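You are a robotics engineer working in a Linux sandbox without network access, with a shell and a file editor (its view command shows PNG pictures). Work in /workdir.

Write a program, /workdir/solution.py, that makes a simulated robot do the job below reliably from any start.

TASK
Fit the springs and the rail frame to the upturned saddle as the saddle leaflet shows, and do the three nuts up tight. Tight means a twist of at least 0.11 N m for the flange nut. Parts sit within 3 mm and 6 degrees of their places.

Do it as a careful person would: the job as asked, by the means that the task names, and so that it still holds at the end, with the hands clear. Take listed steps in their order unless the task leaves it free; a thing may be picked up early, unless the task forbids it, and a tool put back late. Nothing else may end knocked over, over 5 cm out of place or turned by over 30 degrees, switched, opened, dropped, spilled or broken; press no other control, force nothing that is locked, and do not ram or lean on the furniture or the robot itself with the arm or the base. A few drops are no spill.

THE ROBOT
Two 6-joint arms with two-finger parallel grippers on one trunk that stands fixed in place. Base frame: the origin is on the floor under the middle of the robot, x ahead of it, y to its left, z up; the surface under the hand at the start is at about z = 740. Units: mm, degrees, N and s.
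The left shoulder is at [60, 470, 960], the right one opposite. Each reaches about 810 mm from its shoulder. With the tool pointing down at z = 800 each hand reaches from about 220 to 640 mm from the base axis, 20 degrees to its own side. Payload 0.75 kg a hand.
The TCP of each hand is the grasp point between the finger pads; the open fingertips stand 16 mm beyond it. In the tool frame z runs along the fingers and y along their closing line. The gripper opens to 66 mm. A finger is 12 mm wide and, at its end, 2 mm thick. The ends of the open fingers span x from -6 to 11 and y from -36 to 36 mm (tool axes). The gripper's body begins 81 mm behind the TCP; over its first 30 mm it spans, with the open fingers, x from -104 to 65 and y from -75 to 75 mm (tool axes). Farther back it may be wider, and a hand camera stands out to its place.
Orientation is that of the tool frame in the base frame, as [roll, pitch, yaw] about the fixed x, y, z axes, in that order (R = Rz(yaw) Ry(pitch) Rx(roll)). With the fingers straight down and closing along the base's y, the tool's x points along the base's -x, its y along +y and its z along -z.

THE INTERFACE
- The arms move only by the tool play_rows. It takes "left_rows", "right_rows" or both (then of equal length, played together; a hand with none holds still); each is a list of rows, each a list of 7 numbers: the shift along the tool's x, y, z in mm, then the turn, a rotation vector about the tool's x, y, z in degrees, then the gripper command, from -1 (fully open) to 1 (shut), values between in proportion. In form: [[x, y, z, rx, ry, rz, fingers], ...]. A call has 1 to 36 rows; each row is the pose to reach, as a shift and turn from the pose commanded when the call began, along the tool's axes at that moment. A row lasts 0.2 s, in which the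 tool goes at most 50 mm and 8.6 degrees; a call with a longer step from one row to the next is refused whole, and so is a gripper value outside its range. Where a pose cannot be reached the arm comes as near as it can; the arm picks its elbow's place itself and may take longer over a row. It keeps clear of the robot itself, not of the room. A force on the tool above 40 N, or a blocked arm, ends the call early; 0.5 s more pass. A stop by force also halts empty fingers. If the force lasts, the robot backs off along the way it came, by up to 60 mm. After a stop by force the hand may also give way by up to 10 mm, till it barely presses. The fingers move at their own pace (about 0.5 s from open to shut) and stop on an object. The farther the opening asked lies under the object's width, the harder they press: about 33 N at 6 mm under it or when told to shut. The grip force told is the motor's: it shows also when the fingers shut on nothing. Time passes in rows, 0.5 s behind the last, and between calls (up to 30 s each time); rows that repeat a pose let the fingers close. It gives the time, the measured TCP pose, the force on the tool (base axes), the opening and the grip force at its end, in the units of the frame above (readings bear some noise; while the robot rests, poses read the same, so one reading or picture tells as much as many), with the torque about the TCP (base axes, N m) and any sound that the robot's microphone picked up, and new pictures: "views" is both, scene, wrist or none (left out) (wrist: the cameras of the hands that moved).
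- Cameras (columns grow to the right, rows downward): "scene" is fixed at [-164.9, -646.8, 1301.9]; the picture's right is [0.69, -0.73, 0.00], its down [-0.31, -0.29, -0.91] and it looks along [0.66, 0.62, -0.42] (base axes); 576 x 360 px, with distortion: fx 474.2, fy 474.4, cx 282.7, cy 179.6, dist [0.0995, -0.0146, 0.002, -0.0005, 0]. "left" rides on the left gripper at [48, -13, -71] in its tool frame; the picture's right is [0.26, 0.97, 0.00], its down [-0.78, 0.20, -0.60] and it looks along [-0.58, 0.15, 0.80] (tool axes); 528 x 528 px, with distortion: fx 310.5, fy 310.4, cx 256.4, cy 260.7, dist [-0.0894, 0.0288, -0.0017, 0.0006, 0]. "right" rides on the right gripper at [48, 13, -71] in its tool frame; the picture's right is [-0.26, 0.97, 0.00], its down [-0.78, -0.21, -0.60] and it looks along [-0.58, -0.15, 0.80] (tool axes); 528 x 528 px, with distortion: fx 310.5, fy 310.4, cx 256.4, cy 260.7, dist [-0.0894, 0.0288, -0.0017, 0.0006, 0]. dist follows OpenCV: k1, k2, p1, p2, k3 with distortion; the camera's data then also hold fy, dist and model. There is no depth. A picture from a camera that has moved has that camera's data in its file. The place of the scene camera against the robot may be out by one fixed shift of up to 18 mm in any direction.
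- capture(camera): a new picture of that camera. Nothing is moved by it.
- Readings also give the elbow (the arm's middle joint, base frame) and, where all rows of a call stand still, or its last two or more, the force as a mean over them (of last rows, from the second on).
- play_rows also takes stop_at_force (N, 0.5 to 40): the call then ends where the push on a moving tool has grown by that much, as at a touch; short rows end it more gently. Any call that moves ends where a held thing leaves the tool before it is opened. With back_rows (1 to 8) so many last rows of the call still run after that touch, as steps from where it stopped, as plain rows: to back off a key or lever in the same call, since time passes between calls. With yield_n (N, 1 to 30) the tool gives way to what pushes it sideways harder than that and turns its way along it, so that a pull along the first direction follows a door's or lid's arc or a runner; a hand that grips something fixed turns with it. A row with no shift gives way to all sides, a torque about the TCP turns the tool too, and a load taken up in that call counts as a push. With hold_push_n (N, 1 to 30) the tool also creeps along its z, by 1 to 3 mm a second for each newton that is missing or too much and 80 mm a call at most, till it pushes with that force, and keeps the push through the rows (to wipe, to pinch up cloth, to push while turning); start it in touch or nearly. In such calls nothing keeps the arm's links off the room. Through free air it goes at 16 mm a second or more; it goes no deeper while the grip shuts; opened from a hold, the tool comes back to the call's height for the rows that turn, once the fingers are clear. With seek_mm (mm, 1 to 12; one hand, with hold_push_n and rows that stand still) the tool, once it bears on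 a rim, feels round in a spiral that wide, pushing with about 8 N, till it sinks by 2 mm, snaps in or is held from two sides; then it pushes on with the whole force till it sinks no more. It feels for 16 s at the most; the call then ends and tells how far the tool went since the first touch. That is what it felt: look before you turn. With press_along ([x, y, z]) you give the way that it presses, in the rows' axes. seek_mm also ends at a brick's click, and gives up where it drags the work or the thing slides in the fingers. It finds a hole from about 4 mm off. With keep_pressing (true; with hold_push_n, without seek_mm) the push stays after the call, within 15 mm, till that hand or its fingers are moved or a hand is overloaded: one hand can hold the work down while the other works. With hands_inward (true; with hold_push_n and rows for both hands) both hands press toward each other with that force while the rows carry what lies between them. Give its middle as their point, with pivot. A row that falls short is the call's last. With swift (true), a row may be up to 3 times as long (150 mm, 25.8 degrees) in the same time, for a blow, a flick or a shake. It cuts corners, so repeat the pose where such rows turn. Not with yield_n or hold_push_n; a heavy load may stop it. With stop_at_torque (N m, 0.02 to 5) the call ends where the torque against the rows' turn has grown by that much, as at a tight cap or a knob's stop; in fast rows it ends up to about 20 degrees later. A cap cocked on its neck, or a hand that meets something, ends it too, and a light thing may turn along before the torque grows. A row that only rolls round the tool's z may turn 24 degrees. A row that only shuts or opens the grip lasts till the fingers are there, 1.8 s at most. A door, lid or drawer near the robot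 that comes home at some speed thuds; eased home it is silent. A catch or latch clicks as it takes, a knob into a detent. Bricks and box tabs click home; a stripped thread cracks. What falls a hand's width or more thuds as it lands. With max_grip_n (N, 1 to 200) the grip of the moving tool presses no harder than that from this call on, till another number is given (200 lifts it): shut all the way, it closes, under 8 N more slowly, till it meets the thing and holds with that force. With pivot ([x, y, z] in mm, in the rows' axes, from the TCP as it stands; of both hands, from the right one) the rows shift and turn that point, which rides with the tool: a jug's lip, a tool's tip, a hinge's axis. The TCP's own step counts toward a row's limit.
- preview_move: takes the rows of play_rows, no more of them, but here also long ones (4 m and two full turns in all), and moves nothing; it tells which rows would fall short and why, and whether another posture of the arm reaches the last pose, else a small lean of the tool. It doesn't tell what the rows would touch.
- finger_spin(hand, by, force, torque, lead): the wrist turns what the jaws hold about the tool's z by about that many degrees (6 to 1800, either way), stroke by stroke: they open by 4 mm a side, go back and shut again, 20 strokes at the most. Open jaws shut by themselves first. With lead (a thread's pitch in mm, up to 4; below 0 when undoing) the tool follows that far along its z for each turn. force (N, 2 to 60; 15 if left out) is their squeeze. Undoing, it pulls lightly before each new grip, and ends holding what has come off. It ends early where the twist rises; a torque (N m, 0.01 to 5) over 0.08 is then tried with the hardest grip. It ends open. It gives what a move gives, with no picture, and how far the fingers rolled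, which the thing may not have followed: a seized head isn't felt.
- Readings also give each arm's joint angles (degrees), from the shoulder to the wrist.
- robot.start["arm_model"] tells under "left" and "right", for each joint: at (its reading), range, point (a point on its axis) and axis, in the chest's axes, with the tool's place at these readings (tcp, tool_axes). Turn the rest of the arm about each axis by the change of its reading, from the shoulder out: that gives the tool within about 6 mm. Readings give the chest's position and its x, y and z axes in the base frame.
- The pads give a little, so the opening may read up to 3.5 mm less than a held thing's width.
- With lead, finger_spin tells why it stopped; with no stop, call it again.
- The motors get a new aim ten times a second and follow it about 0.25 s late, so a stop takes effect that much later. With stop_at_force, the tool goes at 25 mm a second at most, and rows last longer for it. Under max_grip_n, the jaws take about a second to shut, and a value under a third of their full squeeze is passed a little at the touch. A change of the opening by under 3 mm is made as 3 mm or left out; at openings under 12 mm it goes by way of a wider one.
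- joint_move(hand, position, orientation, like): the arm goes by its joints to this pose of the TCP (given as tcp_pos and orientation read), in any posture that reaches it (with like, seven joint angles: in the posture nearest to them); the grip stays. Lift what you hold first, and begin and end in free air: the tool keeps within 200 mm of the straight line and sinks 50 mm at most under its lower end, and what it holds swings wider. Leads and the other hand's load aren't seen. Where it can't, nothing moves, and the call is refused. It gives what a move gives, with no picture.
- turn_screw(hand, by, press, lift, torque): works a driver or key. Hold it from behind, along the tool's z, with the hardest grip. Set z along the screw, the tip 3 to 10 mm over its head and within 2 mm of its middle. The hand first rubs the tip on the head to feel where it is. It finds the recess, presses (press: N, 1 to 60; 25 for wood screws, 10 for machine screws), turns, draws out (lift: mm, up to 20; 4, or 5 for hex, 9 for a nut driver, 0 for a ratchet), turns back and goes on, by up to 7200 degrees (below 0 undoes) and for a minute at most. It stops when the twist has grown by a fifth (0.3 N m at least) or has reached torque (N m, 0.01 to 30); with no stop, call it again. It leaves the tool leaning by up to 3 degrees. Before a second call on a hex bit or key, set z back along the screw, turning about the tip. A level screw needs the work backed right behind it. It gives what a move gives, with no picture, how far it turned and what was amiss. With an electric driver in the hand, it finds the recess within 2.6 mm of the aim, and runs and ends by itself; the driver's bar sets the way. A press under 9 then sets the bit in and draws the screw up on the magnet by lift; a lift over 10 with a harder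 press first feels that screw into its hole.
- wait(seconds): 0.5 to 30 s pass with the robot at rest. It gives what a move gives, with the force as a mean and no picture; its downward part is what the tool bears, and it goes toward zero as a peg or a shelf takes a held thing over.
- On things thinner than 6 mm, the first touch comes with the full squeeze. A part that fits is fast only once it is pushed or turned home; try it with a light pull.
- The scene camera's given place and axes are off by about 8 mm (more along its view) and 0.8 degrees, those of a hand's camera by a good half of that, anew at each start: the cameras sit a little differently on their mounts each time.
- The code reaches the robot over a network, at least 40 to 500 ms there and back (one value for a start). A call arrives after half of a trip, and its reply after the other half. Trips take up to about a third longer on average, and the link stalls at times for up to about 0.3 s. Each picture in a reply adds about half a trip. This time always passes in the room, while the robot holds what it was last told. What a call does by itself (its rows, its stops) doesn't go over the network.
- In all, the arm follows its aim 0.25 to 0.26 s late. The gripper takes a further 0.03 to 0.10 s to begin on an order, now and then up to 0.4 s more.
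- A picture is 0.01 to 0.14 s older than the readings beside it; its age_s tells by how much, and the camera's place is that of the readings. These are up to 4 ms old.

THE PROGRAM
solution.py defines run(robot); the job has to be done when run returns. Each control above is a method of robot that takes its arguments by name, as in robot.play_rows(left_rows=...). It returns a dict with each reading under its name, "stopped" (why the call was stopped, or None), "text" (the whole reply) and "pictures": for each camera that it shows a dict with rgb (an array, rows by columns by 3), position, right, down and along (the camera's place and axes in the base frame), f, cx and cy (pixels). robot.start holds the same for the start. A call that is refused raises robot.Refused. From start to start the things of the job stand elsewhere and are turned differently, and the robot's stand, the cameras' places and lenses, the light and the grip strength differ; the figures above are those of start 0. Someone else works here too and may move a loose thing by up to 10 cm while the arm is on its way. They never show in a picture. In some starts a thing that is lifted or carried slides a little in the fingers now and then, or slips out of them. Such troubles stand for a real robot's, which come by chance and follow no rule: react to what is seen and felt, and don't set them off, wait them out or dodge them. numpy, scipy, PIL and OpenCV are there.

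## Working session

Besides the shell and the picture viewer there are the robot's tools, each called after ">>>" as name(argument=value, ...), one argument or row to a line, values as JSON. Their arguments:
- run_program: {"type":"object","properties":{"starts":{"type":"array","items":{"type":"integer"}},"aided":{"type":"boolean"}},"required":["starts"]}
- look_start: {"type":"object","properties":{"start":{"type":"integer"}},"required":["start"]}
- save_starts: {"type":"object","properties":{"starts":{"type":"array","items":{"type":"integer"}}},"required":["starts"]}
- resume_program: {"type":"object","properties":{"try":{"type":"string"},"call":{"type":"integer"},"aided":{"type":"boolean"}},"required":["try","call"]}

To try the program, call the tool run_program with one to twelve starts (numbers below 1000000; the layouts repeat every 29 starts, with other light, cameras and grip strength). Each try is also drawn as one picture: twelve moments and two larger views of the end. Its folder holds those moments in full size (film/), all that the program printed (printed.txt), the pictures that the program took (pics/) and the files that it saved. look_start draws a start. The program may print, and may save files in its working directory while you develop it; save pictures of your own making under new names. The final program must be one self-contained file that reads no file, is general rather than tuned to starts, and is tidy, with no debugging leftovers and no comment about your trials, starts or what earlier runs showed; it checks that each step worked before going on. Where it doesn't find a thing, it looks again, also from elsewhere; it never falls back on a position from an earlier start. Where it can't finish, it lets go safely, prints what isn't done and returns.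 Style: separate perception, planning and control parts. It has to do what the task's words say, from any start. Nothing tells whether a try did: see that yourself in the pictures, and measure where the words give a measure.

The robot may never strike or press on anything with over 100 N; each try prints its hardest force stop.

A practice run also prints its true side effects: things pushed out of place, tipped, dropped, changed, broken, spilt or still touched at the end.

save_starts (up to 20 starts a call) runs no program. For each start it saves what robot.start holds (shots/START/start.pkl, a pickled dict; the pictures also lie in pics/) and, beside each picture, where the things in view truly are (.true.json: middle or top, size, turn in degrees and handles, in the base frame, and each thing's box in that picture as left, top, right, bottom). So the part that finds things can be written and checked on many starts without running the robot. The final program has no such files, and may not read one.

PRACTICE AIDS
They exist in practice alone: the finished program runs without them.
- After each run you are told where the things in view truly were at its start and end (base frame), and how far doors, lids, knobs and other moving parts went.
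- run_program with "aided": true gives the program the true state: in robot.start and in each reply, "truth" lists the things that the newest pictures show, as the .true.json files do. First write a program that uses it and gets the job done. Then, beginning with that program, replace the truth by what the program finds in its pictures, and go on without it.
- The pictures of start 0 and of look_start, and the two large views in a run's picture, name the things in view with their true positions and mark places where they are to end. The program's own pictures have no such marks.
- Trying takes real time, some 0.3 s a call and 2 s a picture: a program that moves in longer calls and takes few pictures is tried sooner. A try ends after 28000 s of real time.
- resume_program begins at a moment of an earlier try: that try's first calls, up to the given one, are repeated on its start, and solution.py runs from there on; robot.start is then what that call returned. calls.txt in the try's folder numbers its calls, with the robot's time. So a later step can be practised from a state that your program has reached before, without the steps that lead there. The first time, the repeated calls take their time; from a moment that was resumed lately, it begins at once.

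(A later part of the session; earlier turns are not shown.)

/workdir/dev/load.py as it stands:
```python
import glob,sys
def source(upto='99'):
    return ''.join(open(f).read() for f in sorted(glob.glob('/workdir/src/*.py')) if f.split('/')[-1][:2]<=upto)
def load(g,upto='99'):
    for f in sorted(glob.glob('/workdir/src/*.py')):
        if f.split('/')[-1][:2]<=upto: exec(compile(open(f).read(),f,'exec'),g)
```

```bash
cd /workdir && ls && ls src && wc -l src/* && cat src/87_nuts.py
```

```text
dev
old
pics
runs
shots
solution.py
src
start0
tmp
10_geometry.py
20_solids.py
30_picture.py
40_kit.py
50_kinematics.py
60_scene.py
70_planning.py
80_arm.py
85_handling.py
87_nuts.py
90_job.py
   110 src/10_geometry.py
   217 src/20_solids.py
   253 src/30_picture.py
   324 src/40_kit.py
   132 src/50_kinematics.py
   380 src/60_scene.py
   378 src/70_planning.py
   266 src/80_arm.py
   202 src/85_handling.py
   147 src/87_nuts.py
   272 src/90_job.py
  2681 total
# ======================================================================================
# Control: running a nut down its stud and tightening it
# ======================================================================================


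class Tightening:
    """Turns a nut in strokes about its stud, taking a fresh grip on its flats for each."""

    SEATED, FIRM, TIGHT = 0.13, 0.18, 0.25      # N m; a reading holds up to 0.1 of the wrist's own friction

    def __init__(self, strokes, nut):
        self.strokes, self.nut, self.arm, self.scene = strokes, nut, strokes.arm, strokes.arm.scene
        tip = min(STUD_TIPS, key=lambda tip: length((tip - nut.place[:3, 3])[:2]))
        self.seat, self.aside, self.yaw, self.prisings = tip[2] - NUT_SEATS, np.zeros(3), strokes.first, 0
        self.twist = 0.0        # the highest reading of the last turns

    def run(self):
        self._approach()
        sweep, turned, misses = self.strokes.first - self.strokes.last, 0.0, 0
        while turned < 12 * 360 and misses < 8:
            start, careful = self.yaw, self._height < 1.3 * NUT_LEAD
            end = max(self.strokes.last, start - 120) if careful else self.strokes.last
            whole = self._stroke(end, 7.0 if careful else 9.0 + 0.035 * sweep)
            on_flats = NUT_FLATS - 1.5 < self.arm.opening < NUT_FLATS + 3.2
            turned += start - self.yaw
            if on_flats:
                self._nut_turned(start - self.yaw)
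            else:
                misses += 1
                self._move_nut(1.5 if self.arm.opening > NUT_FLATS else -1.0, 0)
            if whole and on_flats:
                self._swing_back(look=careful or turned // 200 != (turned - start + self.yaw) // 200)
            else:
                self._withdraw()
                self._approach()
                if not whole and self._tighten():
                    return self._check_height(self._withdraw(look=True))
                misses += not whole
        raise Setback("a flange nut does not come tight")

    # ---- where the nut is

    @property
    def _height(self):
        return self.nut.place[2, 3] - self.seat

    def _move_nut(self, rise, yaw):
        place = self.nut.place
        z = np.clip(place[2, 3] + rise, self.seat, self.seat + NUT_SEATS - NUT_SLIDES + 1)
        self.nut.place = flat_pose(*place[:2, 3], z, bearing(place[:3, 0]) + yaw)
        self.nut.pose = self.scene.saddle.pose @ self.nut.place

    def _nut_turned(self, angle):
        self._move_nut(-NUT_LEAD * angle / 360, self.yaw + 30 - bearing(self.nut.pose[:3, 0]))

    def _sight(self, picture, yaw_doubt):
        fit = fit_body(self.nut, [picture], self.scene.bodies(but=self.nut), np.diag([0.8, 0.8, 0.5, 0.5, 0.5, yaw_doubt]))
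        if fit.share > 0.4:
            twist = twist_between(self.nut.pose, fit.pose)
            self.aside = 0.6 * twist[:3] * (1, 1, 0)
            self._move_nut(0, twist[5])

    def _check_height(self, picture):
        where = self.scene.find_on_saddle(self.nut, [picture])
        if where is not None and where[2, 3] - self.scene.saddle.pose[2, 3] - self.seat > 5.5:
            self._move_nut(where[2, 3] - self.nut.pose[2, 3] - 1.5, 0)
            raise Setback("a flange nut is stuck above its seat")

    def _first_flats(self):
        """The first yaw in the hand's swing at which the fingers lie on two flats."""
        first = self.strokes.first + self.strokes.SPARE
        return first - (first - bearing(self.nut.pose[:3, 0]) - 30) % 60

    # ---- moves

    def _tool(self, yaw, height=0.0):
        return pinch(self.nut.pose[:3, 3] + self.aside + (self.strokes.DEPTH + height) * Z_AXIS, yaw, self.strokes.pitch)

    def _arc(self, end, rise=0.0):
        shares = np.linspace(0, 1, 2 + int(abs(end - self.yaw) / 4))[1:]
        return [self.arm.joints] + [self.arm.joints_for(self._tool(self.yaw + share * (end - self.yaw), share * rise))
                                    for share in shares]

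    def _approach(self):
        arm = self.arm
        arm.grip, self.yaw = grip_for(self.strokes.OPENING), self._first_flats()
        arm.travel(self._tool(self.yaw, 24), 8)
        self._sight(arm.go(self._tool(self.yaw, 11), step=8, look=True), 15.0)
        self.yaw = self._first_flats()
        arm.go(self._tool(self.yaw), step=5)
        self._centre()

    def _centre(self):
        for _ in range(2):
            target = self._tool(self.yaw)
            if length((inverse(target) @ self.arm.tool)[:3, 3] * (1, 0.6, 1)) > 2.3:
                self.arm.go(target, step=5, learn=False)

    def _stroke(self, end, swing_step):
        """Grips and turns. Tells whether the nut gave way all along."""
        middle = (self.yaw + end) / 2
        whole = self.arm.follow(self._arc(end, -NUT_LEAD * (self.yaw - end) / 360), swing_step=swing_step, opening=0,
                                learn=False, swift=True, stop_at_torque=self.SEATED)
        self.yaw = middle + wrapped(bearing(-self.arm.tool[:3, 0]) - middle)
        self.scene.saddle_touched()
        return whole

    def _swing_back(self, look):
        start = self._first_flats()
        if not self.arm.follow(self._arc(start), swing_step=18, opening=self.strokes.OPENING, look=look, swift=True):
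            raise Setback(f"the {self.arm.side} arm was stopped at a flange nut")
        self.yaw = start
        if look:
            self._sight(self.arm.see(), 3.0)
        self._centre()

    def _withdraw(self, look=False):
        self.arm.set_opening(self.strokes.OPENING)
        return self.arm.rise(22, look)

    def _tighten(self):
        """Turns on by small steps. Tells whether the nut is tight.

        It is when the twist is high, or when it prises the hardest grip open: once under a firm twist, or time after time.
        """
        arm, twists, openings = self.arm, [0.0], []
        arm.set_opening(0)
        self.scene.saddle_touched()
        while len(twists) < 20 and self.yaw > self.strokes.last - 6 and abs(arm.opening - NUT_FLATS) < 1.5:
            arm.turn_on(arm.joints_for(self._tool(self.yaw - 3)) - arm.joints_for(self._tool(self.yaw)))
            self.yaw -= 3
            twists.append(arm.twist)
            openings.append(arm.opening)
            steady, prised = np.mean(twists[-2:]), arm.opening - min(openings)
            self.prisings += arm.opening >= NUT_FLATS + 1.5 and prised > 0.9 and max(twists) > self.SEATED
            if steady > self.TIGHT or (steady > self.FIRM and prised > 0.45) or self.prisings > 3:
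                self._nut_turned(0)
                self.twist = max(twists)
                return True
            if len(twists) > 7 and np.mean(twists[-4:]) < 0.06:
                break
        self._nut_turned(3 * len(openings))
        self._withdraw()
        self._approach()
        return False
```

```bash
cd /workdir && cat dev/build.sh && cat dev/dev_solution.py && ls dev && cat tmp/resume.txt && cat tmp/resume.py
```

```text
#!/bin/bash
cd /workdir && python3 -c "
import sys; sys.path.insert(0,'dev'); import load
open('solution.py','w').write(load.source())"
python3 -m pyflakes solution.py 2>/dev/null; wc -l solution.py
import sys; sys.path.insert(0,'/workdir/dev')
import load, hooks; load.load(globals())
open('source.py','w').write(load.source())
run_job=run
def run(robot): hooks.main(globals(),robot)
__pycache__
base.py
build.sh
click.py
cuptest.py
curve.py
curve2.py
curvetest.py
dev_solution.py
draw.py
drops.py
droptest.py
err.py
fingerfit.py
geo.py
geofit.py
hooks.py
kin.py
load.py
nutsheet.py
nuttest.py
off.py
ov.py
peek.py
picsheet.py
plot.py
sfm.py
sheet.py
short.py
slidetest.py
springtest.py
t.sh
t_board.py
t_cmp.py
t_col.py
t_cup.py
t_cup2.py
t_detect.py
t_disc.py
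t_disc2.py
t_disc3.py
t_disc4.py
t_disc5.py
t_fall.py
t_fing.py
t_frame.py
t_fric.py
t_fric2.py
t_fric3.py
t_fric4.py
t_gate.py
t_hand.py
t_hold.py
t_hold2.py
t_hold3.py
t_lay.py
t_lay2.py
t_leaf.py
t_m276.py
t_m276b.py
t_m_all.py
t_m_chk.py
t_m_sel.py
t_m_sel2.py
t_mount2.py
t_mount3.py
t_mount4.py
t_mounts.py
t_nut.py
t_nutmodel.py
t_nuts.py
t_ortho.py
t_pick.py
t_plan.py
t_reach.py
t_refit.py
t_ring.py
t_ring2.py
t_ring3.py
t_ring4.py
t_ring5.py
t_ring6.py
t_ring7.py
t_seat.py
t_seat2.py
t_seat3.py
t_slide.py
t_slide2.py
t_slide3.py
t_slips.py
t_sp.py
t_spg.py
t_spig.py
t_spring.py
t_thread.py
t_tight.py
t_tight2.py
t_tip.py
t_z.py
t_zoomfit.py
tiptest.py
travel.py
unused.py
verify.py
zv.py
/workdir/runs/051_start291/ck_388.pkl
def experiment(job):
    import hooks
    nut=max([p for p in job.scene.fitted if p.kind is NUT],key=lambda p:p.place[0,3])
    strokes=Strokes(job.scene,job.arms,nut); arm=strokes.arm
    class T(Tightening):
        ahead=0.; depth=4.
        def _tool(self,yaw,height=0.):
            return pinch(self.nut.pose[:3,3]+self.aside+self.ahead*spin(2,yaw)[:,0]+(self.depth+height)*Z_AXIS,yaw,self.strokes.pitch)
    t=T(strokes,nut)
    def truth():
        return [(x['centre'],x.get('yaw')) for x in hooks.LAST.get('truth',[]) if x['name']=='flange nut' and x['centre'][0]>490]
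    plan=[(0,4,27),(0,4,27),(-1.5,4,27),(1.5,4,27),(3,4,27),(4.5,4,27),(0,3,27),(1.5,3,27),(3,3,27),(4.5,3,27),(6,3,27),
          (0,4,21),(2,3,21),(3,3,33),(0,4,27),(1.5,4,27),(3,4,27),(4.5,4,27),(3,3,27),(1.5,3,27)]
    for ahead,depth,pitch in plan:
        t.ahead,t.depth,strokes.pitch=ahead,depth,pitch
        try:
            t._approach(); before=truth()
            arm.set_opening(0); t.scene.saddle_touched()
            off=spin(2,-t.yaw)@(arm.tip-nut.pose[:3,3]-t.aside); tw=[];op=[];vz=[]
            while len(tw)<12 and abs(arm.opening-13)<1.3:
                arm.turn_on(arm.joints_for(t._tool(t.yaw-3))-arm.joints_for(t._tool(t.yaw))); t.yaw-=3
                tw.append(arm.twist); op.append(arm.opening); vz.append(arm.reply[arm.side+'_torque'][2])
            off2=spin(2,-t.yaw)@(arm.tip-nut.pose[:3,3]-t.aside)
            hooks._print('ahead',ahead,'depth',depth,'pitch',pitch,'yaw %.0f'%t.yaw,'off',hooks.f(off),hooks.f(off2),'before',before,'tw',' '.join('%02d'%round(x*100) for x in tw),'| op',' '.join('%d'%round((o-13)*10) for o in op),'| vz',' '.join('%02d'%round(x*100) for x in vz))
            t._withdraw()
        except Setback as e:
            hooks._print('setback',ahead,depth,pitch,e); t._withdraw()
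    t._approach(); hooks._print(truth()); t._withdraw()
    job.slack_nuts=[]
experiment(job)
```

```bash
cd /workdir && cat dev/hooks.py && grep -n "fit(" runs/052_start291/trace.txt | head -60
```

```text
# dev-only logging
import pickle, os, time, sys, cv2, numpy as np
np.set_printoptions(precision=2,suppress=True,linewidth=220)
T0=time.time(); _out=None; _log=None; CALLS=[0]; LAST={}
_print=print
def print(*a):
    global _out
    if _out is None: _out=open('trace.txt','w',buffering=1)
    _print(*a,file=_out)
def log(**e):
    global _log
    if _log is None: _log=open('log.pkl','wb')
    pickle.dump(dict(e,call=CALLS[0]),_log); _log.flush()
def f(v,n=1): return '['+' '.join(f'{x:.{n}f}' for x in np.ravel(v))+']'
def _names(g):
    N={id(v):k for k,v in g.items() if isinstance(v,type) or type(v).__name__ in ('Kind','Hand')}
    for k,v in g.items():
        if type(v).__name__=='Kind': N[id(v.solids)]='solids:'+k
    for k,v in g['HANDS'].items(): N[id(v)]='hand:'+k
    return N
def checkpoint(g,robot,job):
    N=_names(g); N[id(robot)]='robot'
    class P(pickle.Pickler):
        def persistent_id(s,o):
            if type(o).__name__ in ('Picture','Handling') or (isinstance(o,dict) and 'pictures' in o): return 'none'
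            return N.get(id(o)) if not (isinstance(o,type) and o.__module__ in ('builtins','numpy')) else None
    P(open(f'ck_{CALLS[0]}.pkl','wb')).dump(job)
def restore(g,robot,path):
    class U(pickle.Unpickler):
        def persistent_load(s,k): return robot if k=='robot' else None if k=='none' else g[k[7:]].solids if k.startswith('solids:') else g['HANDS'][k[5:]] if k.startswith('hand:') else g[k]
    return U(open(path,'rb')).load()
class Counted:
    def __init__(s,r): s.r=r; s.start=r.start; s.Refused=r.Refused
    def __getattr__(s,k):
        fn=getattr(s.r,k)
        def call(**a):
            CALLS[0]+=1; r=fn(**a); LAST['t']=r.get('time',0)
            if r.get('truth'): LAST['truth']=r['truth']
            head=r['text'].split('time:')[0].strip().replace('\n',' ')
            extra=[l for l in r['text'].split('\n') if 'sound' in l.lower() or 'heard' in l.lower()]
            if r['stopped'] or extra or 'hold_push_n' in a or 'reach' in head: print(f'   c{CALLS[0]} TEXT',{k:v for k,v in a.items() if 'rows' not in k},r['stopped'],'|',head[:400],extra)
            log(kind='call',control=k,args=a,reply={k:v for k,v in r.items() if k!='pictures'})
            return r
        return call
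def wrap(cls,name,before=None,after=None):
    fn=getattr(cls,name)
    def w(s,*a,**k):
        if before: before(s,*a,**k)
        r=fn(s,*a,**k)
        if after: after(s,r,*a,**k)
        return r
    setattr(cls,name,w)
def install(g):
    Arm,Job,H,T=g['Arm'],g['Job'],g['Handling'],g['Tightening']; st={}; tb,inv=g['twist_between'],g['inverse']
    def head(): return f"c{CALLS[0]} t{LAST.get('t',0):.0f} rt{time.time()-T0:.0f}"
    def followed(s,ok,path,**o):
        r=s.reply; k=s.side; e=tb(s.tool_for(path[-1]),s.tool)
        print(f"  {k[0]} {head()} tip {f(s.tip)} err {f(e)} q {f(s.joints,0)} F {f(r[k+'_force'],0)} tw {s.twist:.2f} op {s.opening}"+('' if ok else ' STOPPED'))
    wrap(Arm,'follow',after=followed)
    wrap(Arm,'turn_on',after=lambda s,r,c: print(f"  turn_on {head()} tw {s.twist:.2f} op {s.opening} yaw {g['bearing'](-s.tool[:3,0]):.1f} F {f(s.reply[s.side+'_force'],0)}"))
    wrap(Arm,'set_opening',after=lambda s,r,o: print(f"  set_opening {o} {head()} -> {s.opening} gf {s.reply[s.side+'_grasp_force']}"))
    wrap(Arm,'jump',after=lambda s,r,o: print(f"  jump {s.side[0]} {head()} tip {f(s.tip)} err {f(tb(o,s.tool))}"))
    wrap(g['Scene'],'locate_camera',after=lambda s,r,*a,**k: st.update(fit=r))
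    def seen(s,q):
        ft=st['fit']; q.n=CALLS[0]; d=tb(ft.starts[0]@inv(s.mount),ft.pose@inv(s.mount))
        print(f"  see#{q.n} {s.side} share {ft.share:.2f} n {ft.count} d {f(d)} |u| {np.linalg.norm(ft.steps):.1f} sd {f(np.sqrt(np.diag(ft.covariance))[:3],2)} saddle {f(tb(g['SADDLE_ON_BOARD'],s.scene.saddle.pose)[[0,1,5]])}")
        log(kind='see',side=s.side,pose=q.pose,start=ft.starts[0],spread=ft.spread,share=ft.share,mount=s.mount,opening=s.opening,joints=s.joints,wood=q.wood,
            hold=s.hold,held=s.held.kind.name if s.held else None,saddle=s.scene.saddle.pose,parts=[(p.kind.name,p.pose,p in s.scene.fitted) for p in s.scene.loose+s.scene.fitted])
    wrap(Arm,'see',after=seen)
    fb=g['fit_body']
    def fit_body(body,pictures,others,spread):
        ft=fb(body,pictures,others,spread); chain=[sys._getframe(k).f_code.co_name for k in (1,2,3,4)]
        if 'discover' not in chain and '_make_out' not in chain+[sys._getframe(5).f_code.co_name]:
            name=[v.name for k,v in g.items() if type(v).__name__=='Kind' and v.solids is body.solids]
            print(f"    fit({chain[1]}) #{getattr(pictures[0],'n','?')} share {ft.share:.2f} n {ft.count} d {f(tb(body.pose,ft.pose))} at {f(ft.pose[:3,3])} tilt {f(ft.pose[:2,2]*57.3)}")
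            log(kind='fit',n=getattr(pictures[0],'n',None),pose=ft.pose,start=body.pose,name=name,share=ft.share,by=chain[1])
        return ft
    g['fit_body']=fit_body
    wrap(g['Scene'],'find_on_saddle',after=lambda s,r,p,q: print('  ON SADDLE',p.kind.name,None if r is None else f(tb(p.pose,r))))
    def sighted(s,r,kind,pictures,seen,wanted,fallen):
        print('  SIGHTED',kind.name,'near' if fallen else 'far',wanted,' '.join(f"{p.kind.name[0]}{f(p.middle,0)}t{g['angle_between'](p.pose[:3,2],g['Z_AXIS']):.0f}:{sh:.2f}" for p,sh in r[:wanted+3]))
    wrap(g['Scene'],'_sight_parts',after=sighted)
    def found(s,r,parts,wanted):
        for p in parts:
            if p in s.loose: print('  FOUND',p.kind.name,f(p.pose[:3,3]),f(g['rotvec_of'](p.pose),0))
    wrap(g['Scene'],'_add_loose',after=found)
    def step(name):
        def before(s,*a):
            print(f'STEP {name}',s.steps[0].name if s.steps else len(s.slack_nuts),head()); checkpoint(g,s.arms[0].robot,s)
        return before
    wrap(Job,'fit_next',before=step('fit')); wrap(Job,'tighten_next',before=step('tighten'))
    for n in ('survey','inspect','recover','stand_clear'): wrap(Job,n,before=lambda s,*a,n=n: print('JOB',n,head()))
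    def planned(s,r,m):
        w=m.source.arms.index(m.arm); A,B=m.source.where@m.grip,m.goal@m.grip; ab=g['angle_between']; Z=g['Z_AXIS']
        print(f"PLAN {s.kind.name} {m.arm.side} cost {m.source.taking[w,m.family]:.1f}+{m.target.leaving[w,m.family]:.1f} pitch {ab(A[:3,2],-Z):.0f}->{ab(B[:3,2],-Z):.0f} yaw {g['bearing'](-A[:3,0]):.0f}->{g['bearing'](-B[:3,0]):.0f} from {f(m.source.where[:3,3])} to {f(m.goal[:3,3])}")
    wrap(H,'__init__',after=planned)
    def held(s,r,*a):
        if s.place is not None: print(f"    IN HAND {r} hold {f(tb(inv(s.move.grip),s.arm.hold))} miss {f(tb(s.arm.tool@s.arm.hold,s._goal(0)))}")
        else: print(f"    IN HAND hold {f(tb(inv(s.move.grip),s.arm.hold))}")
    wrap(H,'_find_in_hand',after=held)
    for n in ("_align","_thread","_dip","_lower","_let_go","tip_out"): wrap(H,n,before=lambda s,*a,n=n: print(" ",n,[round(float(x),1) for x in a[:2]]))
    wrap(T,'__init__',after=lambda s,r,k,n: print(f'STROKES {k.arm.side} pitch {k.pitch} {k.first:.0f}..{k.last:.0f} cost {k.cost:.1f} nut {f(n.place[:3,3])}'))
    wrap(T,'_stroke',after=lambda s,r,*a: print(f'  STROKE whole {r} yaw {s.yaw:.0f} height {s._height:.2f} aside {f(s.aside[:2])}'))
    wrap(T,'_tighten',before=lambda s: print('  TIGHTEN'),after=lambda s,r: print('  TIGHT',r))
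    def say(*a): print('SAY',head(),*a); _print(f'c{CALLS[0]}',*a)
    g['print']=say
def main(g,robot):
    install(g); R=Counted(robot)
    try:
        if robot.start.get('time',0)>0:
            path=open('/workdir/tmp/resume.txt').read().strip(); CALLS[0]=int(path.split('ck_')[1].split('.')[0])
            job=restore(g,R,path)
            for A in job.arms: A.reply=robot.start; A.finger_views=[None]*6
            if os.path.exists('/workdir/tmp/resume.py'): exec(open('/workdir/tmp/resume.py').read(),g,dict(job=job))
            job.run(); _print('undone',job.undone())
        else: g['run_job'](R)
    finally: _print('real time %.0f'%(time.time()-T0))
5:    fit(_approach) #390 share 0.66 n 60 d [0.1 -0.1 0.1 0.0 0.0 7.1] at [38.1 79.8 96.9] tilt [0.0 -0.0]
14:    fit(_approach) #397 share 0.69 n 62 d [-0.1 -0.2 0.2 0.0 0.0 7.2] at [37.8 79.6 97.0] tilt [0.0 -0.0]
27:    fit(_approach) #408 share 0.71 n 58 d [0.0 -0.1 0.1 0.1 0.1 -1.2] at [38.0 79.6 96.9] tilt [0.1 -0.1]
42:    fit(_approach) #420 share 0.69 n 58 d [0.1 -0.1 0.1 0.0 0.1 -0.6] at [37.9 79.8 96.9] tilt [0.1 -0.0]
55:    fit(_approach) #431 share 0.64 n 64 d [-0.0 -0.1 0.1 0.1 0.1 -2.1] at [37.9 79.5 96.9] tilt [0.1 -0.1]
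67:    fit(_approach) #441 share 0.68 n 60 d [-0.0 -0.1 0.1 0.0 0.0 -1.6] at [37.7 80.0 96.9] tilt [0.0 -0.0]
79:    fit(_approach) #451 share 0.67 n 58 d [-0.0 -0.1 0.1 0.1 0.1 -0.5] at [37.8 79.7 96.9] tilt [0.1 -0.1]
92:    fit(_approach) #462 share 0.70 n 58 d [-0.1 -0.1 0.1 0.1 0.1 -1.0] at [37.8 79.4 96.9] tilt [0.1 -0.1]
106:    fit(_approach) #474 share 0.69 n 58 d [-0.0 -0.1 0.0 0.1 0.1 -0.8] at [37.7 79.5 96.8] tilt [0.1 -0.1]
120:    fit(_approach) #486 share 0.71 n 58 d [-0.0 -0.1 0.1 0.1 0.1 -1.2] at [37.6 79.6 96.9] tilt [0.1 -0.1]
134:    fit(_approach) #498 share 0.65 n 62 d [-0.1 -0.1 0.1 0.1 0.1 -1.6] at [37.7 79.5 96.9] tilt [0.1 -0.1]
147:    fit(_approach) #509 share 0.64 n 63 d [-0.0 -0.2 0.1 0.0 0.0 -0.4] at [37.5 79.3 96.9] tilt [0.0 -0.0]
160:    fit(_approach) #520 share 0.65 n 63 d [-0.1 -0.2 0.1 0.0 0.1 -0.4] at [37.5 79.1 96.9] tilt [0.1 -0.0]
173:    fit(_approach) #531 share 0.72 n 58 d [0.0 -0.0 0.0 0.1 0.1 -0.6] at [37.6 79.0 96.8] tilt [0.1 -0.1]
186:    fit(_approach) #542 share 0.73 n 58 d [0.0 -0.1 0.2 0.1 0.1 -1.4] at [37.7 79.1 97.0] tilt [0.1 -0.1]
199:    fit(_approach) #553 share 0.62 n 63 d [0.0 -0.1 0.2 0.1 0.1 -3.4] at [37.7 78.8 97.0] tilt [0.1 -0.1]
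211:    fit(_approach) #563 share 0.59 n 65 d [0.1 -0.1 0.2 -0.0 0.0 -5.5] at [37.7 78.4 97.0] tilt [0.0 0.0]
221:    fit(_approach) #571 share 0.65 n 61 d [0.1 -0.0 0.0 0.0 0.0 -4.7] at [37.8 78.3 96.8] tilt [0.0 -0.0]
229:    fit(_approach) #577 share 0.57 n 62 d [0.2 0.2 0.1 0.0 0.1 6.3] at [37.3 78.9 96.9] tilt [0.1 0.0]
239:    fit(_approach) #585 share 0.59 n 69 d [0.3 -0.1 0.1 -0.0 0.0 -5.0] at [38.2 78.4 96.9] tilt [0.0 0.0]
247:    fit(_approach) #591 share 0.56 n 63 d [0.2 0.2 0.1 -0.0 0.1 5.1] at [37.2 78.8 96.9] tilt [0.1 0.0]
```

```bash
cd /workdir && cat src/80_arm.py && cat src/90_job.py
```

```text
# ======================================================================================
# Control: one arm
# ======================================================================================


class Setback(Exception):
    """A step did not go as planned."""


def grip_for(opening):
    return float(np.clip(1 - 2 * opening / FULL_OPENING, -1, 1))


class Lag:
    """How far each joint stays behind its aim: by its sag, and by its friction while it moves."""

    SPREAD, SCATTER, MOST = 0.15, 0.2, 0.6

    def __init__(self):
        self.bias, self.doubt = np.zeros(6), np.full(6, self.SPREAD ** 2)
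        self.borne, self.astray = np.zeros(6), False

    def sag(self, joints):
        upper, hand = np.cos(np.radians([joints[1], joints[1] + joints[2] + joints[4]]))
        return self.bias - self.borne + (0, -0.4 - 1.1 * upper, -0.37, 0, -0.33 * hand, 0)

    @staticmethod
    def friction(joints):
        return np.array([0.1, 0.4 + 0.5 * np.cos(np.radians(joints[1])), 0.33, 0.09, 0.17, 0.07])

    def moved(self, change):
        """What was learnt holds near one posture only."""
        kept = np.exp(-length(change[:5]) / 80)
        self.bias, self.doubt = kept * self.bias, kept ** 2 * self.doubt + (1 - kept ** 2) * self.SPREAD ** 2

    def learn(self, aim, joints, heading):
        surprise, friction = aim - joints - self.sag(joints), self.friction(joints)
        surprise -= np.where(heading != 0, heading * friction, np.clip(surprise, -friction - 0.2, friction + 0.2))
        gain = self.doubt / (self.doubt + self.SCATTER ** 2)
        self.bias = np.clip(self.bias + gain * np.clip(surprise, -0.8, 0.8), -self.MOST, self.MOST)
        self.doubt = np.where(heading != 0, 1 - gain, 1) * self.doubt + 0.05 ** 2

    def taken_over(self, joints):
        """After a stop the robot takes the measured pose for its aim, and bears the sag by itself."""
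        self.borne, self.astray = self.borne + self.sag(joints), True


class Arm:
    """Moves an arm to true poses on the board, in spite of its friction and its false readings."""

    def __init__(self, robot, side, scene):
        self.robot, self.side, self.scene = robot, side, scene
        self.linkage, self.hand = Linkage(robot.start, side), HANDS[side]
        self.mount, self.finger_views, self.wood = MOUNTS[side], [], 0.4
        self.errors, self.oriented = ArmErrors(self.linkage, self.mount, np.eye(4)), False
        self.joints = self.linkage.solve(read_pose(robot.start, side))
        self.lag, self.grip, self.held, self.hold = Lag(), -1.0, None, None
        self.aim = self.joints + self.lag.sag(self.joints)
        self._read(robot.start)

    # ---- poses

    @property
    def tool(self):
        return self.tool_for(self.joints)

    @property
    def tip(self):
        return carry(self.tool, FINGERTIP)

    @property
    def shoulder(self):
        return carry(self.errors.base, self.linkage.shoulder)

    @property
    def twist(self):
        """The torque against a clockwise turn of the hand, in N m."""
        return -float(np.dot(self.reply[self.side + "_torque"], self.linkage.tool(self.joints)[:3, 2]))

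    def tool_for(self, joints):
        return self.errors.camera(joints) @ inverse(self.mount)

    def joints_for(self, tool):
        return self.errors.joints_for(tool @ self.mount)

    # ---- calls

    def _call(self, control, **arguments):
        try:
            self._read(getattr(self.robot, control)(**arguments))
        except self.robot.Refused as refusal:
            raise Setback(f"the {self.side} arm refused a move: {refusal}") from None

    def _read(self, reply):
        joints = self.linkage.solve(read_pose(reply, self.side))
        self.errors.moved(joints - self.joints)
        self.reply, self.joints = reply, joints
        self.opening = float(reply[self.side + "_opening"])

    def _play(self, aims, **options):
        """Sends joint aims as rows. Tells whether all were played."""
        origin = inverse(self.linkage.tool(self.aim))
        steps = [origin @ self.linkage.tool(aim) for aim in aims]
        rows = [[*map(float, step[:3, 3]), *map(float, rotvec_of(step)), self.grip] for step in steps]
        self._call("play_rows", **{self.side + "_rows": rows}, **options)
        whole = not self.reply["stopped"] and "out of reach" not in self.reply["text"]
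        self.aim = np.array(aims[-1])
        if not whole:
            self.aim = self.joints.copy()
            self.lag.taken_over(self.joints)
        return whole

    def jump(self, tool):
        """Goes by the joints through free air; after that the motors' aim is known exactly."""
        joints = self.joints_for(tool)
        aim = joints + Lag().sag(joints)
        target = self.linkage.tool(aim)
        angles = Rotation.from_matrix(target[:3, :3]).as_euler("xyz", degrees=True)
        self._call("joint_move", hand=self.side, position=target[:3, 3].tolist(), orientation=angles.tolist(),
                   like=[float(angle) for angle in self.reply[self.side + "_joint angles"]])
        self.lag, self.aim = Lag(), aim

    def follow(self, path, step=30.0, swing_step=6.2, opening=None, look=False, learn=True, **options):
        """Follows joint angles, leading each joint by its friction, and then lets the friction go slack.

        The fingers go to `opening` first. Tells whether the arm got to the end.
        """
        rows = paced(self.linkage, path, step, swing_step)
        self.lag.moved(rows[-1] - self.joints)
        heading, mark, aims = np.zeros(6), self.joints, []
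        if opening is not None:
            self.grip, aims = grip_for(opening), [self.aim]
        aims += self._giving_in()
        for joints in rows:
            moving = np.abs(joints - mark) > 0.04
            heading, mark = np.where(moving, np.sign(joints - mark), heading), np.where(moving, joints, mark)
            aims.append(joints + self.lag.sag(joints) + heading * self.lag.friction(joints))
        arrival = aims[-1]
        aims += [arrival, arrival, rows[-1] + self.lag.sag(rows[-1])]
        pieces = np.array_split(aims, 1 + (len(aims) - 1) // 36)
        for piece in pieces:
            views = {"views": "wrist"} if look and piece is pieces[-1] else {}
            if not self._play(piece, **views, **options):
                return False
        if learn:
            self.lag.learn(arrival, self.joints, heading)
        return True

    def _giving_in(self):
        """Aims that lead back to where the arm is, if something has held it far from its aim."""
        slack = self.joints + self.lag.sag(self.joints)
        apart = twist_between(self.linkage.tool(self.aim), self.linkage.tool(slack))
        return list(paced(self.linkage, [self.aim, slack], 30.0, 6.0)) if length(apart / (25, 25, 25, 4, 4, 4)) > 1 else []

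    def _proceed(self, path, options):
        if not self.follow(path, **options):
            raise Setback(f"the {self.side} arm was stopped on its way ({self.reply['stopped'] or 'out of reach'})")
        return self.see() if options.get("look") else None

    def go(self, tool, **options):
        """Goes along a straight line."""
        path = straight_path(self, self.tool, tool)
        if np.abs(path[-1] - path[0]).max() > 100:
            raise Setback(f"the {self.side} arm would have to swing round close to the work")
        return self._proceed(path, options)

    def travel(self, tool, margin=20.0, **options):
        """Goes to a pose over whatever is in the way."""
        path = way_over(self, tool, self.scene.obstacles(), margin)
        picture = self._proceed(path, options)
        if length((self.tool - self.tool_for(path[-1]))[:3, 3]) > 25:
            raise Setback(f"something holds the {self.side} arm back")
        return picture

    def rise(self, height, look=False):
        """Goes up into free air, and there regains a known aim if that was lost."""
        astray = self.lag.astray
        picture = self.go(within_reach(self, raised(self.tool, height)), step=12, learn=False, look=look and not astray)
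        if astray:
            self.jump(self.tool)
        return self.look() if look and astray else picture

    def _joint_slopes(self, point):
        """For each joint, how far a point of the hand shifts per degree, and the joint's axis."""
        _, points, axes = self.linkage.chain(self.joints + self.errors.offset)
        points, axes = carry(self.errors.base, points), axes @ self.errors.base[:3, :3].T
        return np.radians(np.cross(axes, point - points)), axes

    def _move_joints(self, change, **options):
        return self._proceed([self.joints, self.joints + change], {"look": True, "learn": False, **options})

    def nudge(self, point, shift, twist=0.0):
        """Shifts a point of the hand a little sideways by the wrist alone, whose friction is least."""
        shifts, axes = self._joint_slopes(point)
        change = np.linalg.lstsq(np.c_[shifts[3:, :2], axes[3:, 2]].T, np.r_[shift[:2], twist], rcond=None)[0]
        return self._move_joints(np.r_[0, 0, 0, np.clip(change, -3, 3)])

    def dip_way(self, point):
        """Where a point of the hand goes for each mm of a dip."""
        shift = self._joint_slopes(point)[0][1]
        return shift / -shift[2]

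    def dip(self, point, depth):
        """Lowers a point of the hand by the shoulder alone, so that it keeps to one arc however the joint sticks."""
        return self._move_joints(np.eye(6)[1] * depth / -self._joint_slopes(point)[0][1, 2], step=3)

    def turn_on(self, change):
        """Moves the joints' aim on by a change, whatever holds them back."""
        return self._play([self.aim + change] * 2)

    def set_opening(self, opening):
        self.grip = grip_for(opening)
        self._play([self.aim])

    # ---- seeing

    def picture(self):
        """The picture of the last reply, at the pose that the readings suggest."""
        picture = Picture(self.reply["pictures"][self.side])
        if self.opening > 60 and self.held is None and len(self.finger_views) < 6:
            self.finger_views.append((copy.copy(picture), self.opening))
            self.mount = fit_mount(self.side, self.finger_views)
        picture.pose = self.errors.camera(self.joints)
        picture.free = free_of_fingers(picture, self.mount, self.opening)
        return picture

    def see(self):
        """The picture of the last reply, placed by what it shows of the board."""
        picture, errors = self.picture(), self.errors
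        fit = self.scene.locate_camera(picture, errors.spread(self.joints), self._held_before)
        if fit.count > 150 and fit.share < 0.36:
            errors = errors.doubting_base(10, 3)
            fit = self.scene.locate_camera(picture, errors.spread(self.joints), self._held_before)
            if fit.share < 0.45:
                self.oriented = False
                raise Setback("the board is not where it was")
        if fit.share >= 0.36 and fit.support > 25:
            self.errors, picture.pose = errors, fit.pose
            errors.learn(self.joints, fit)
            self.scene.follow_saddle(fit)
        self.scene.judge_wood(picture, self.wood)
        self.wood = picture.wood
        return picture

    def _held_before(self, camera):
        return [self.held.at(camera @ inverse(self.mount) @ self.hold)] if self.held else []

    def look(self, place=True):
        self._play([self.aim], views="wrist")
        return self.see() if place else None

    def find_board(self):
        """Looks for the saddle in the last picture, with no knowledge of where the board is."""
        picture, best = self.picture(), None
        picture.pose = self.linkage.tool(self.joints) @ self.mount
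        for _, saddle in saddle_guesses(picture):
            errors = ArmErrors(self.linkage, self.mount, self.scene.saddle.pose @ inverse(saddle)).doubting_base(10, 5)
            picture.pose = errors.camera(self.joints)
            fit = self.scene.locate_camera(picture, errors.spread(self.joints))
            if fit.share > 0.52 and fit.support > (best[0].support if best else 160):
                best = fit, errors
        if best:
            self.errors, self.oriented = best[1], True
            self.errors.learn(self.joints, best[0])


# ======================================================================================
# The job
# ======================================================================================


class Job:
    PATIENCE = 8        # setbacks in one step
    OVERVIEWS = [(450, 40), (450, -80), (450, 160), (520, 0), (400, -40)]       # base frame
    SIGHTS = {"left": [(-120, 130), (70, 130), (70, 310), (-120, 330)],
              "right": [(-120, -60), (80, -40), (70, -240), (-100, -300)]}
    CLOSE_SIGHTS = [(x, y) for x, ys in ((-165, range(-360, 361, 144)), (-25, range(360, -361, -144)),
                                         (115, range(-360, 361, 144))) for y in ys]
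    LOOKS = ((FRAME,), (LARGE_SPRING,), (LOWER_CUP, UPPER_CUP), (BRACE,), (NOSE_SPRING,), (NUT,))

    def __init__(self, robot):
        self.scene = Scene()
        self.arms = [Arm(robot, side, self.scene) for side in ("left", "right")]
        self.steps, self.slack_nuts = leaflet_steps(), []
        self.handling, self.surveyed, self.trouble = None, False, None

    def undone(self):
        return ([f"the {step.name} is not fitted" for step in self.steps]
                + [f"the {step.name} is not tight" for step, _ in self.slack_nuts])

    def run(self):
        setbacks = 0
        while self.undone() and setbacks < self.PATIENCE:
            try:
                if setbacks:
                    self.recover()
                self.handling = None
                if self.steps:
                    self.fit_next(setbacks)
                else:
                    self.tighten_next(setbacks)
                setbacks = 0
            except (Setback, np.linalg.LinAlgError) as setback:
                print(f"Setback: {setback}.")
                setbacks, self.surveyed = setbacks + 1, False
                if self.handling:
                    arm, aimed = self.handling.arm, self.handling.aimed
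                    self.scene.shunned.append((arm, aimed))
                    self.trouble = on_floor(arm.tip if arm.held else carry(aimed, FINGERTIP))
        self.stand_clear()

    # ---- looking

    def orient(self, arm):
        """Finds the board from above, if the arm has lost it or not yet seen it."""
        if arm.oriented:
            return
        arm.errors = ArmErrors(arm.linkage, arm.mount, np.eye(4))
        known = [carry(inverse(other.errors.base), (-25, 20, 0))[:2] for other in self.arms if other.oriented]
        for index, (x, y) in enumerate(known + self.OVERVIEWS):
            tool = viewpoint(arm, np.array([x, y, TABLE_Z + 30]), 330, 20 * (index % 3))
            if tool is not None and not arm.oriented:
                arm.jump(tool)
                arm.look(place=False)
                arm.find_board()
        if not arm.oriented:
            raise Setback("the saddle cannot be found")

    def survey(self, effort, known=()):
        """Finds the loose parts anew; looks closer, and from other sides, while one that is needed is missing."""
        pictures = []
        for arm in self.arms:
            self.make_room(arm)
            if not arm.oriented:
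                self.orient(arm)
                pictures.append(arm.see())
            pictures += self.view(arm, [(x, y, 10) for x, y in self.SIGHTS[arm.side]], 300, 0)
        trouble = self.trouble if effort else None
        if trouble is not None:
            pictures += self.close_views(trouble)
        self.scene.loose = list(known)
        self.list_parts(pictures, trouble)
        for arm, sign in zip(self.arms, (1, -1)):
            if any(self.missing(kinds) > 0 for kinds in self.LOOKS):
                self.make_room(arm)
                sights = [(x, y, 10) for x, y in self.CLOSE_SIGHTS if sign * y > 0]
                pictures = pictures[-14:] + self.view(arm, sights, 230, (30, -30, 0)[effort % 3])
                self.list_parts(pictures, None)
        self.surveyed = True

    def list_parts(self, pictures, trouble):
        """Lists the needed parts that the pictures show plainly; for the rest, looks closely wherever they may be."""
        scene = self.scene
        leads = {kinds: scene.discover(kinds[0], pictures, self.missing(kinds)) for kinds in self.LOOKS if self.missing(kinds) > 0}
        for kinds, guesses in leads.items():
            for guess in guesses[:self.missing(kinds) + 1]:
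                if self.missing(kinds) > 0 and not scene.overlaps(guess):
                    pictures = pictures + self.close_views(guess.middle)
                    scene.discover_near(kinds[0], pictures, self.missing(kinds), guess.middle, 45)
            if self.missing(kinds) > 0 and trouble is not None:
                scene.discover_near(kinds[0], pictures, self.missing(kinds), trouble, 110)

    def close_views(self, point):
        """Pictures of a point from above and from two sides."""
        for arm in sorted(self.arms, key=lambda arm: length(arm.shoulder - point) + length(arm.tip - point) / 2):
            self.make_room(arm)
            self.orient(arm)
            pictures = [picture for turn_by, lean in ((-55, 15), (0, -5), (55, 15))
                        for picture in self.view(arm, [point], 190, turn_by, lean)]
            if pictures:
                return pictures
        return [arm.look()]

    def view(self, arm, points, distance, turn_by=0.0, lean=-5.0):
        tools = [viewpoint(arm, np.array(point, float), distance, turn_by, lean) for point in points]
        balls, arm.grip = self.scene.obstacles(), -1.0
        return [arm.travel(tool, 15, look=True) for tool in tools
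                if tool is not None and clearance(arm.hand, tool, (FULL_OPENING,), balls) > 12]

    def inspect(self, part):
        """Looks closely, from several sides, for a part that may be on the saddle. Gives its pose, or None."""
        where, top = None, part.top
        if not part.sharp:
            return self.scene.find_on_saddle(part, self.close_views(top))
        arms = sorted(self.arms, key=lambda arm: length(arm.tip - top))
        for arm, (distance, turn_by) in itertools.product(arms, ((165, 0), (185, 45))):
            self.make_room(arm)
            self.orient(arm)
            for picture in self.view(arm, [top], distance, turn_by):
                seen = self.scene.find_on_saddle(part, [picture])
                if seen is not None and sits(seen, part.pose):
                    return seen
                if seen is not None and seen[2, 3] > part.pose[2, 3] - 2:
                    where = seen
        return where

    def missing(self, kinds):
        return sum(step.kind in kinds for step in self.steps) - sum(part.kind in kinds for part in self.scene.loose)

    # ---- working

    def fit_next(self, effort):
        step, misplaced = self.steps[0], []
        if step.tried and effort:
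            part = Part(step.kind, self.scene.saddle.pose @ step.place)
            part.pose = self.inspect(part)
            if self.accept(step, part):
                return
            misplaced = [] if part.pose is None else [part]
        if not self.surveyed or not any(part.kind is step.kind for part in self.scene.loose):
            self.survey(effort, misplaced)
        part, picture = self.bring(step, misplaced or self.parts_for(step))
        part.pose = shifted(part.pose, (self.scene.saddle.pose @ step.place - part.pose)[:3, 3])
        part.pose = self.scene.find_on_saddle(part, [picture] + ([] if part.sharp else self.close_views(part.top)))
        if not self.accept(step, part):
            raise Setback(f"the {step.name} is not seen in its place")

    def parts_for(self, step):
        """The loose parts that will do for a step; if none lies the right way up, one is turned over."""
        kinds = next(kinds for kinds in self.LOOKS if step.kind in kinds)
        for _ in range(4):
            parts = [part for part in self.scene.loose if part.kind is step.kind and part.upright]
            spares = [part for part in self.scene.loose
                      if part.kind is step.kind or (part.kind in kinds and self.missing([part.kind]) < 0)]
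            if parts:
                return parts
            move = plan_tipping(self.scene, self.arms, [part for part in spares if part.kind in TIPPING_GRIPS])
            if move is None:
                break
            self.take(move).tip_out()
            spot = on_floor(move.goal[:3, 3])
            self.scene.discover_near(kinds[0], self.close_views(spot), 1, spot, 70)
        raise Setback(f"no {step.kind.name} is found that can be put the right way up")

    def bring(self, step, parts):
        """Puts one of the parts on the saddle, if need be by way of rests on the board. Gives it, and a picture of it."""
        for _ in range(4):
            place = raised(self.scene.saddle.pose @ step.place, step.drop)
            plan = plan_move(self.scene, self.arms, parts, place, step.gates[0] + 12)
            if plan is None:
                break
            move, direct = plan
            handling = self.take(move)
            if direct:
                return handling.part, handling.put_on(step)
            handling.set_down(move.goal)
        raise Setback(f"the {step.kind.name} cannot be brought to its place")

    def take(self, move):
        self.make_room(move.arm)
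        self.handling = Handling(move)
        self.handling.take()
        return self.handling

    def accept(self, step, part):
        """Counts the step as done if the part was seen in its place, and tells whether it was."""
        if part.pose is None or not sits(part.pose, self.scene.saddle.pose @ step.place):
            return False
        self.scene.add_fitted(part, step.place)
        self.steps.remove(step)
        if part.kind is NUT:
            self.slack_nuts.append((step, part))
        return True

    def tighten_next(self, effort):
        step, nut = self.slack_nuts[0]
        for arm in self.arms:
            if not arm.oriented:
                self.make_room(arm)
                self.orient(arm)
        if effort and self.inspect(nut) is None:
            self.scene.fitted.remove(nut)
            self.trouble = on_floor(nut.middle)
            self.steps.append(self.slack_nuts.pop(0)[0])
            raise Setback(f"the {step.name} is not there any more")
        strokes = Strokes(self.scene, self.arms, nut)
        if np.isinf(strokes.cost):
            raise Setback(f"the {step.name} cannot be reached")
        self.make_room(strokes.arm)
        tightening = Tightening(strokes, nut)
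        tightening.run()
        self.slack_nuts.pop(0)
        print(f"The {step.name} is tight: the twist reads {tightening.twist:.2f} N m.")

    # ---- keeping out of the way

    def park(self, arm):
        home = tool_at(np.array([300.0, 380.0 if arm.side == "left" else -380.0, 990.0]), 0)
        if length((arm.linkage.tool(arm.joints) - home)[:3, 3]) < 60:
            return
        if arm.oriented:
            arm.travel(arm.errors.base @ home, 25)
        else:
            arm.jump(arm.errors.base @ home)

    def make_room(self, arm):
        for other in self.arms:
            if other is not arm:
                self.park(other)

    def recover(self):
        """Frees both hands and lifts them clear of the work."""
        for arm in self.arms:
            if arm.held and self.handling.gripped:
                arm.rise(max(140 - (arm.tool @ arm.hold)[2, 3], 12))
                self.orient(arm)
                self.set_aside(arm)
            elif arm.held or arm.grip > 0.9:
                arm.held = None
                arm.set_opening(min(arm.opening + 14, FULL_OPENING))
            if arm.lag.astray or arm.tip[2] < 135:
                arm.rise(max(135 - arm.tip[2], 10))

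    def set_aside(self, arm):
        move = self.handling.move

        def cost(berth):
            return berth.leaving[self.arms.index(arm), move.family] + length((berth.where[:3, 3] - arm.tip)[:2]) / 150

        berths = [berth.examine(self.scene) for berth in sorted(rests(self.scene, move.source), key=cost)[:6]]
        self.handling.set_down(move.goal_at(min(berths + [move.source], key=cost)))

    def stand_clear(self):
        for _ in range(3):
            try:
                self.recover()
                for arm in self.arms:
                    self.park(arm)
                return
            except (Setback, np.linalg.LinAlgError) as setback:
                print(f"Setback: {setback}.")


def run(robot):
    job = Job(robot)
    job.run()
    undone = job.undone()
    print("Not done: " + "; ".join(undone) + "." if undone else "The saddle is assembled and its three nuts are tight.")
```

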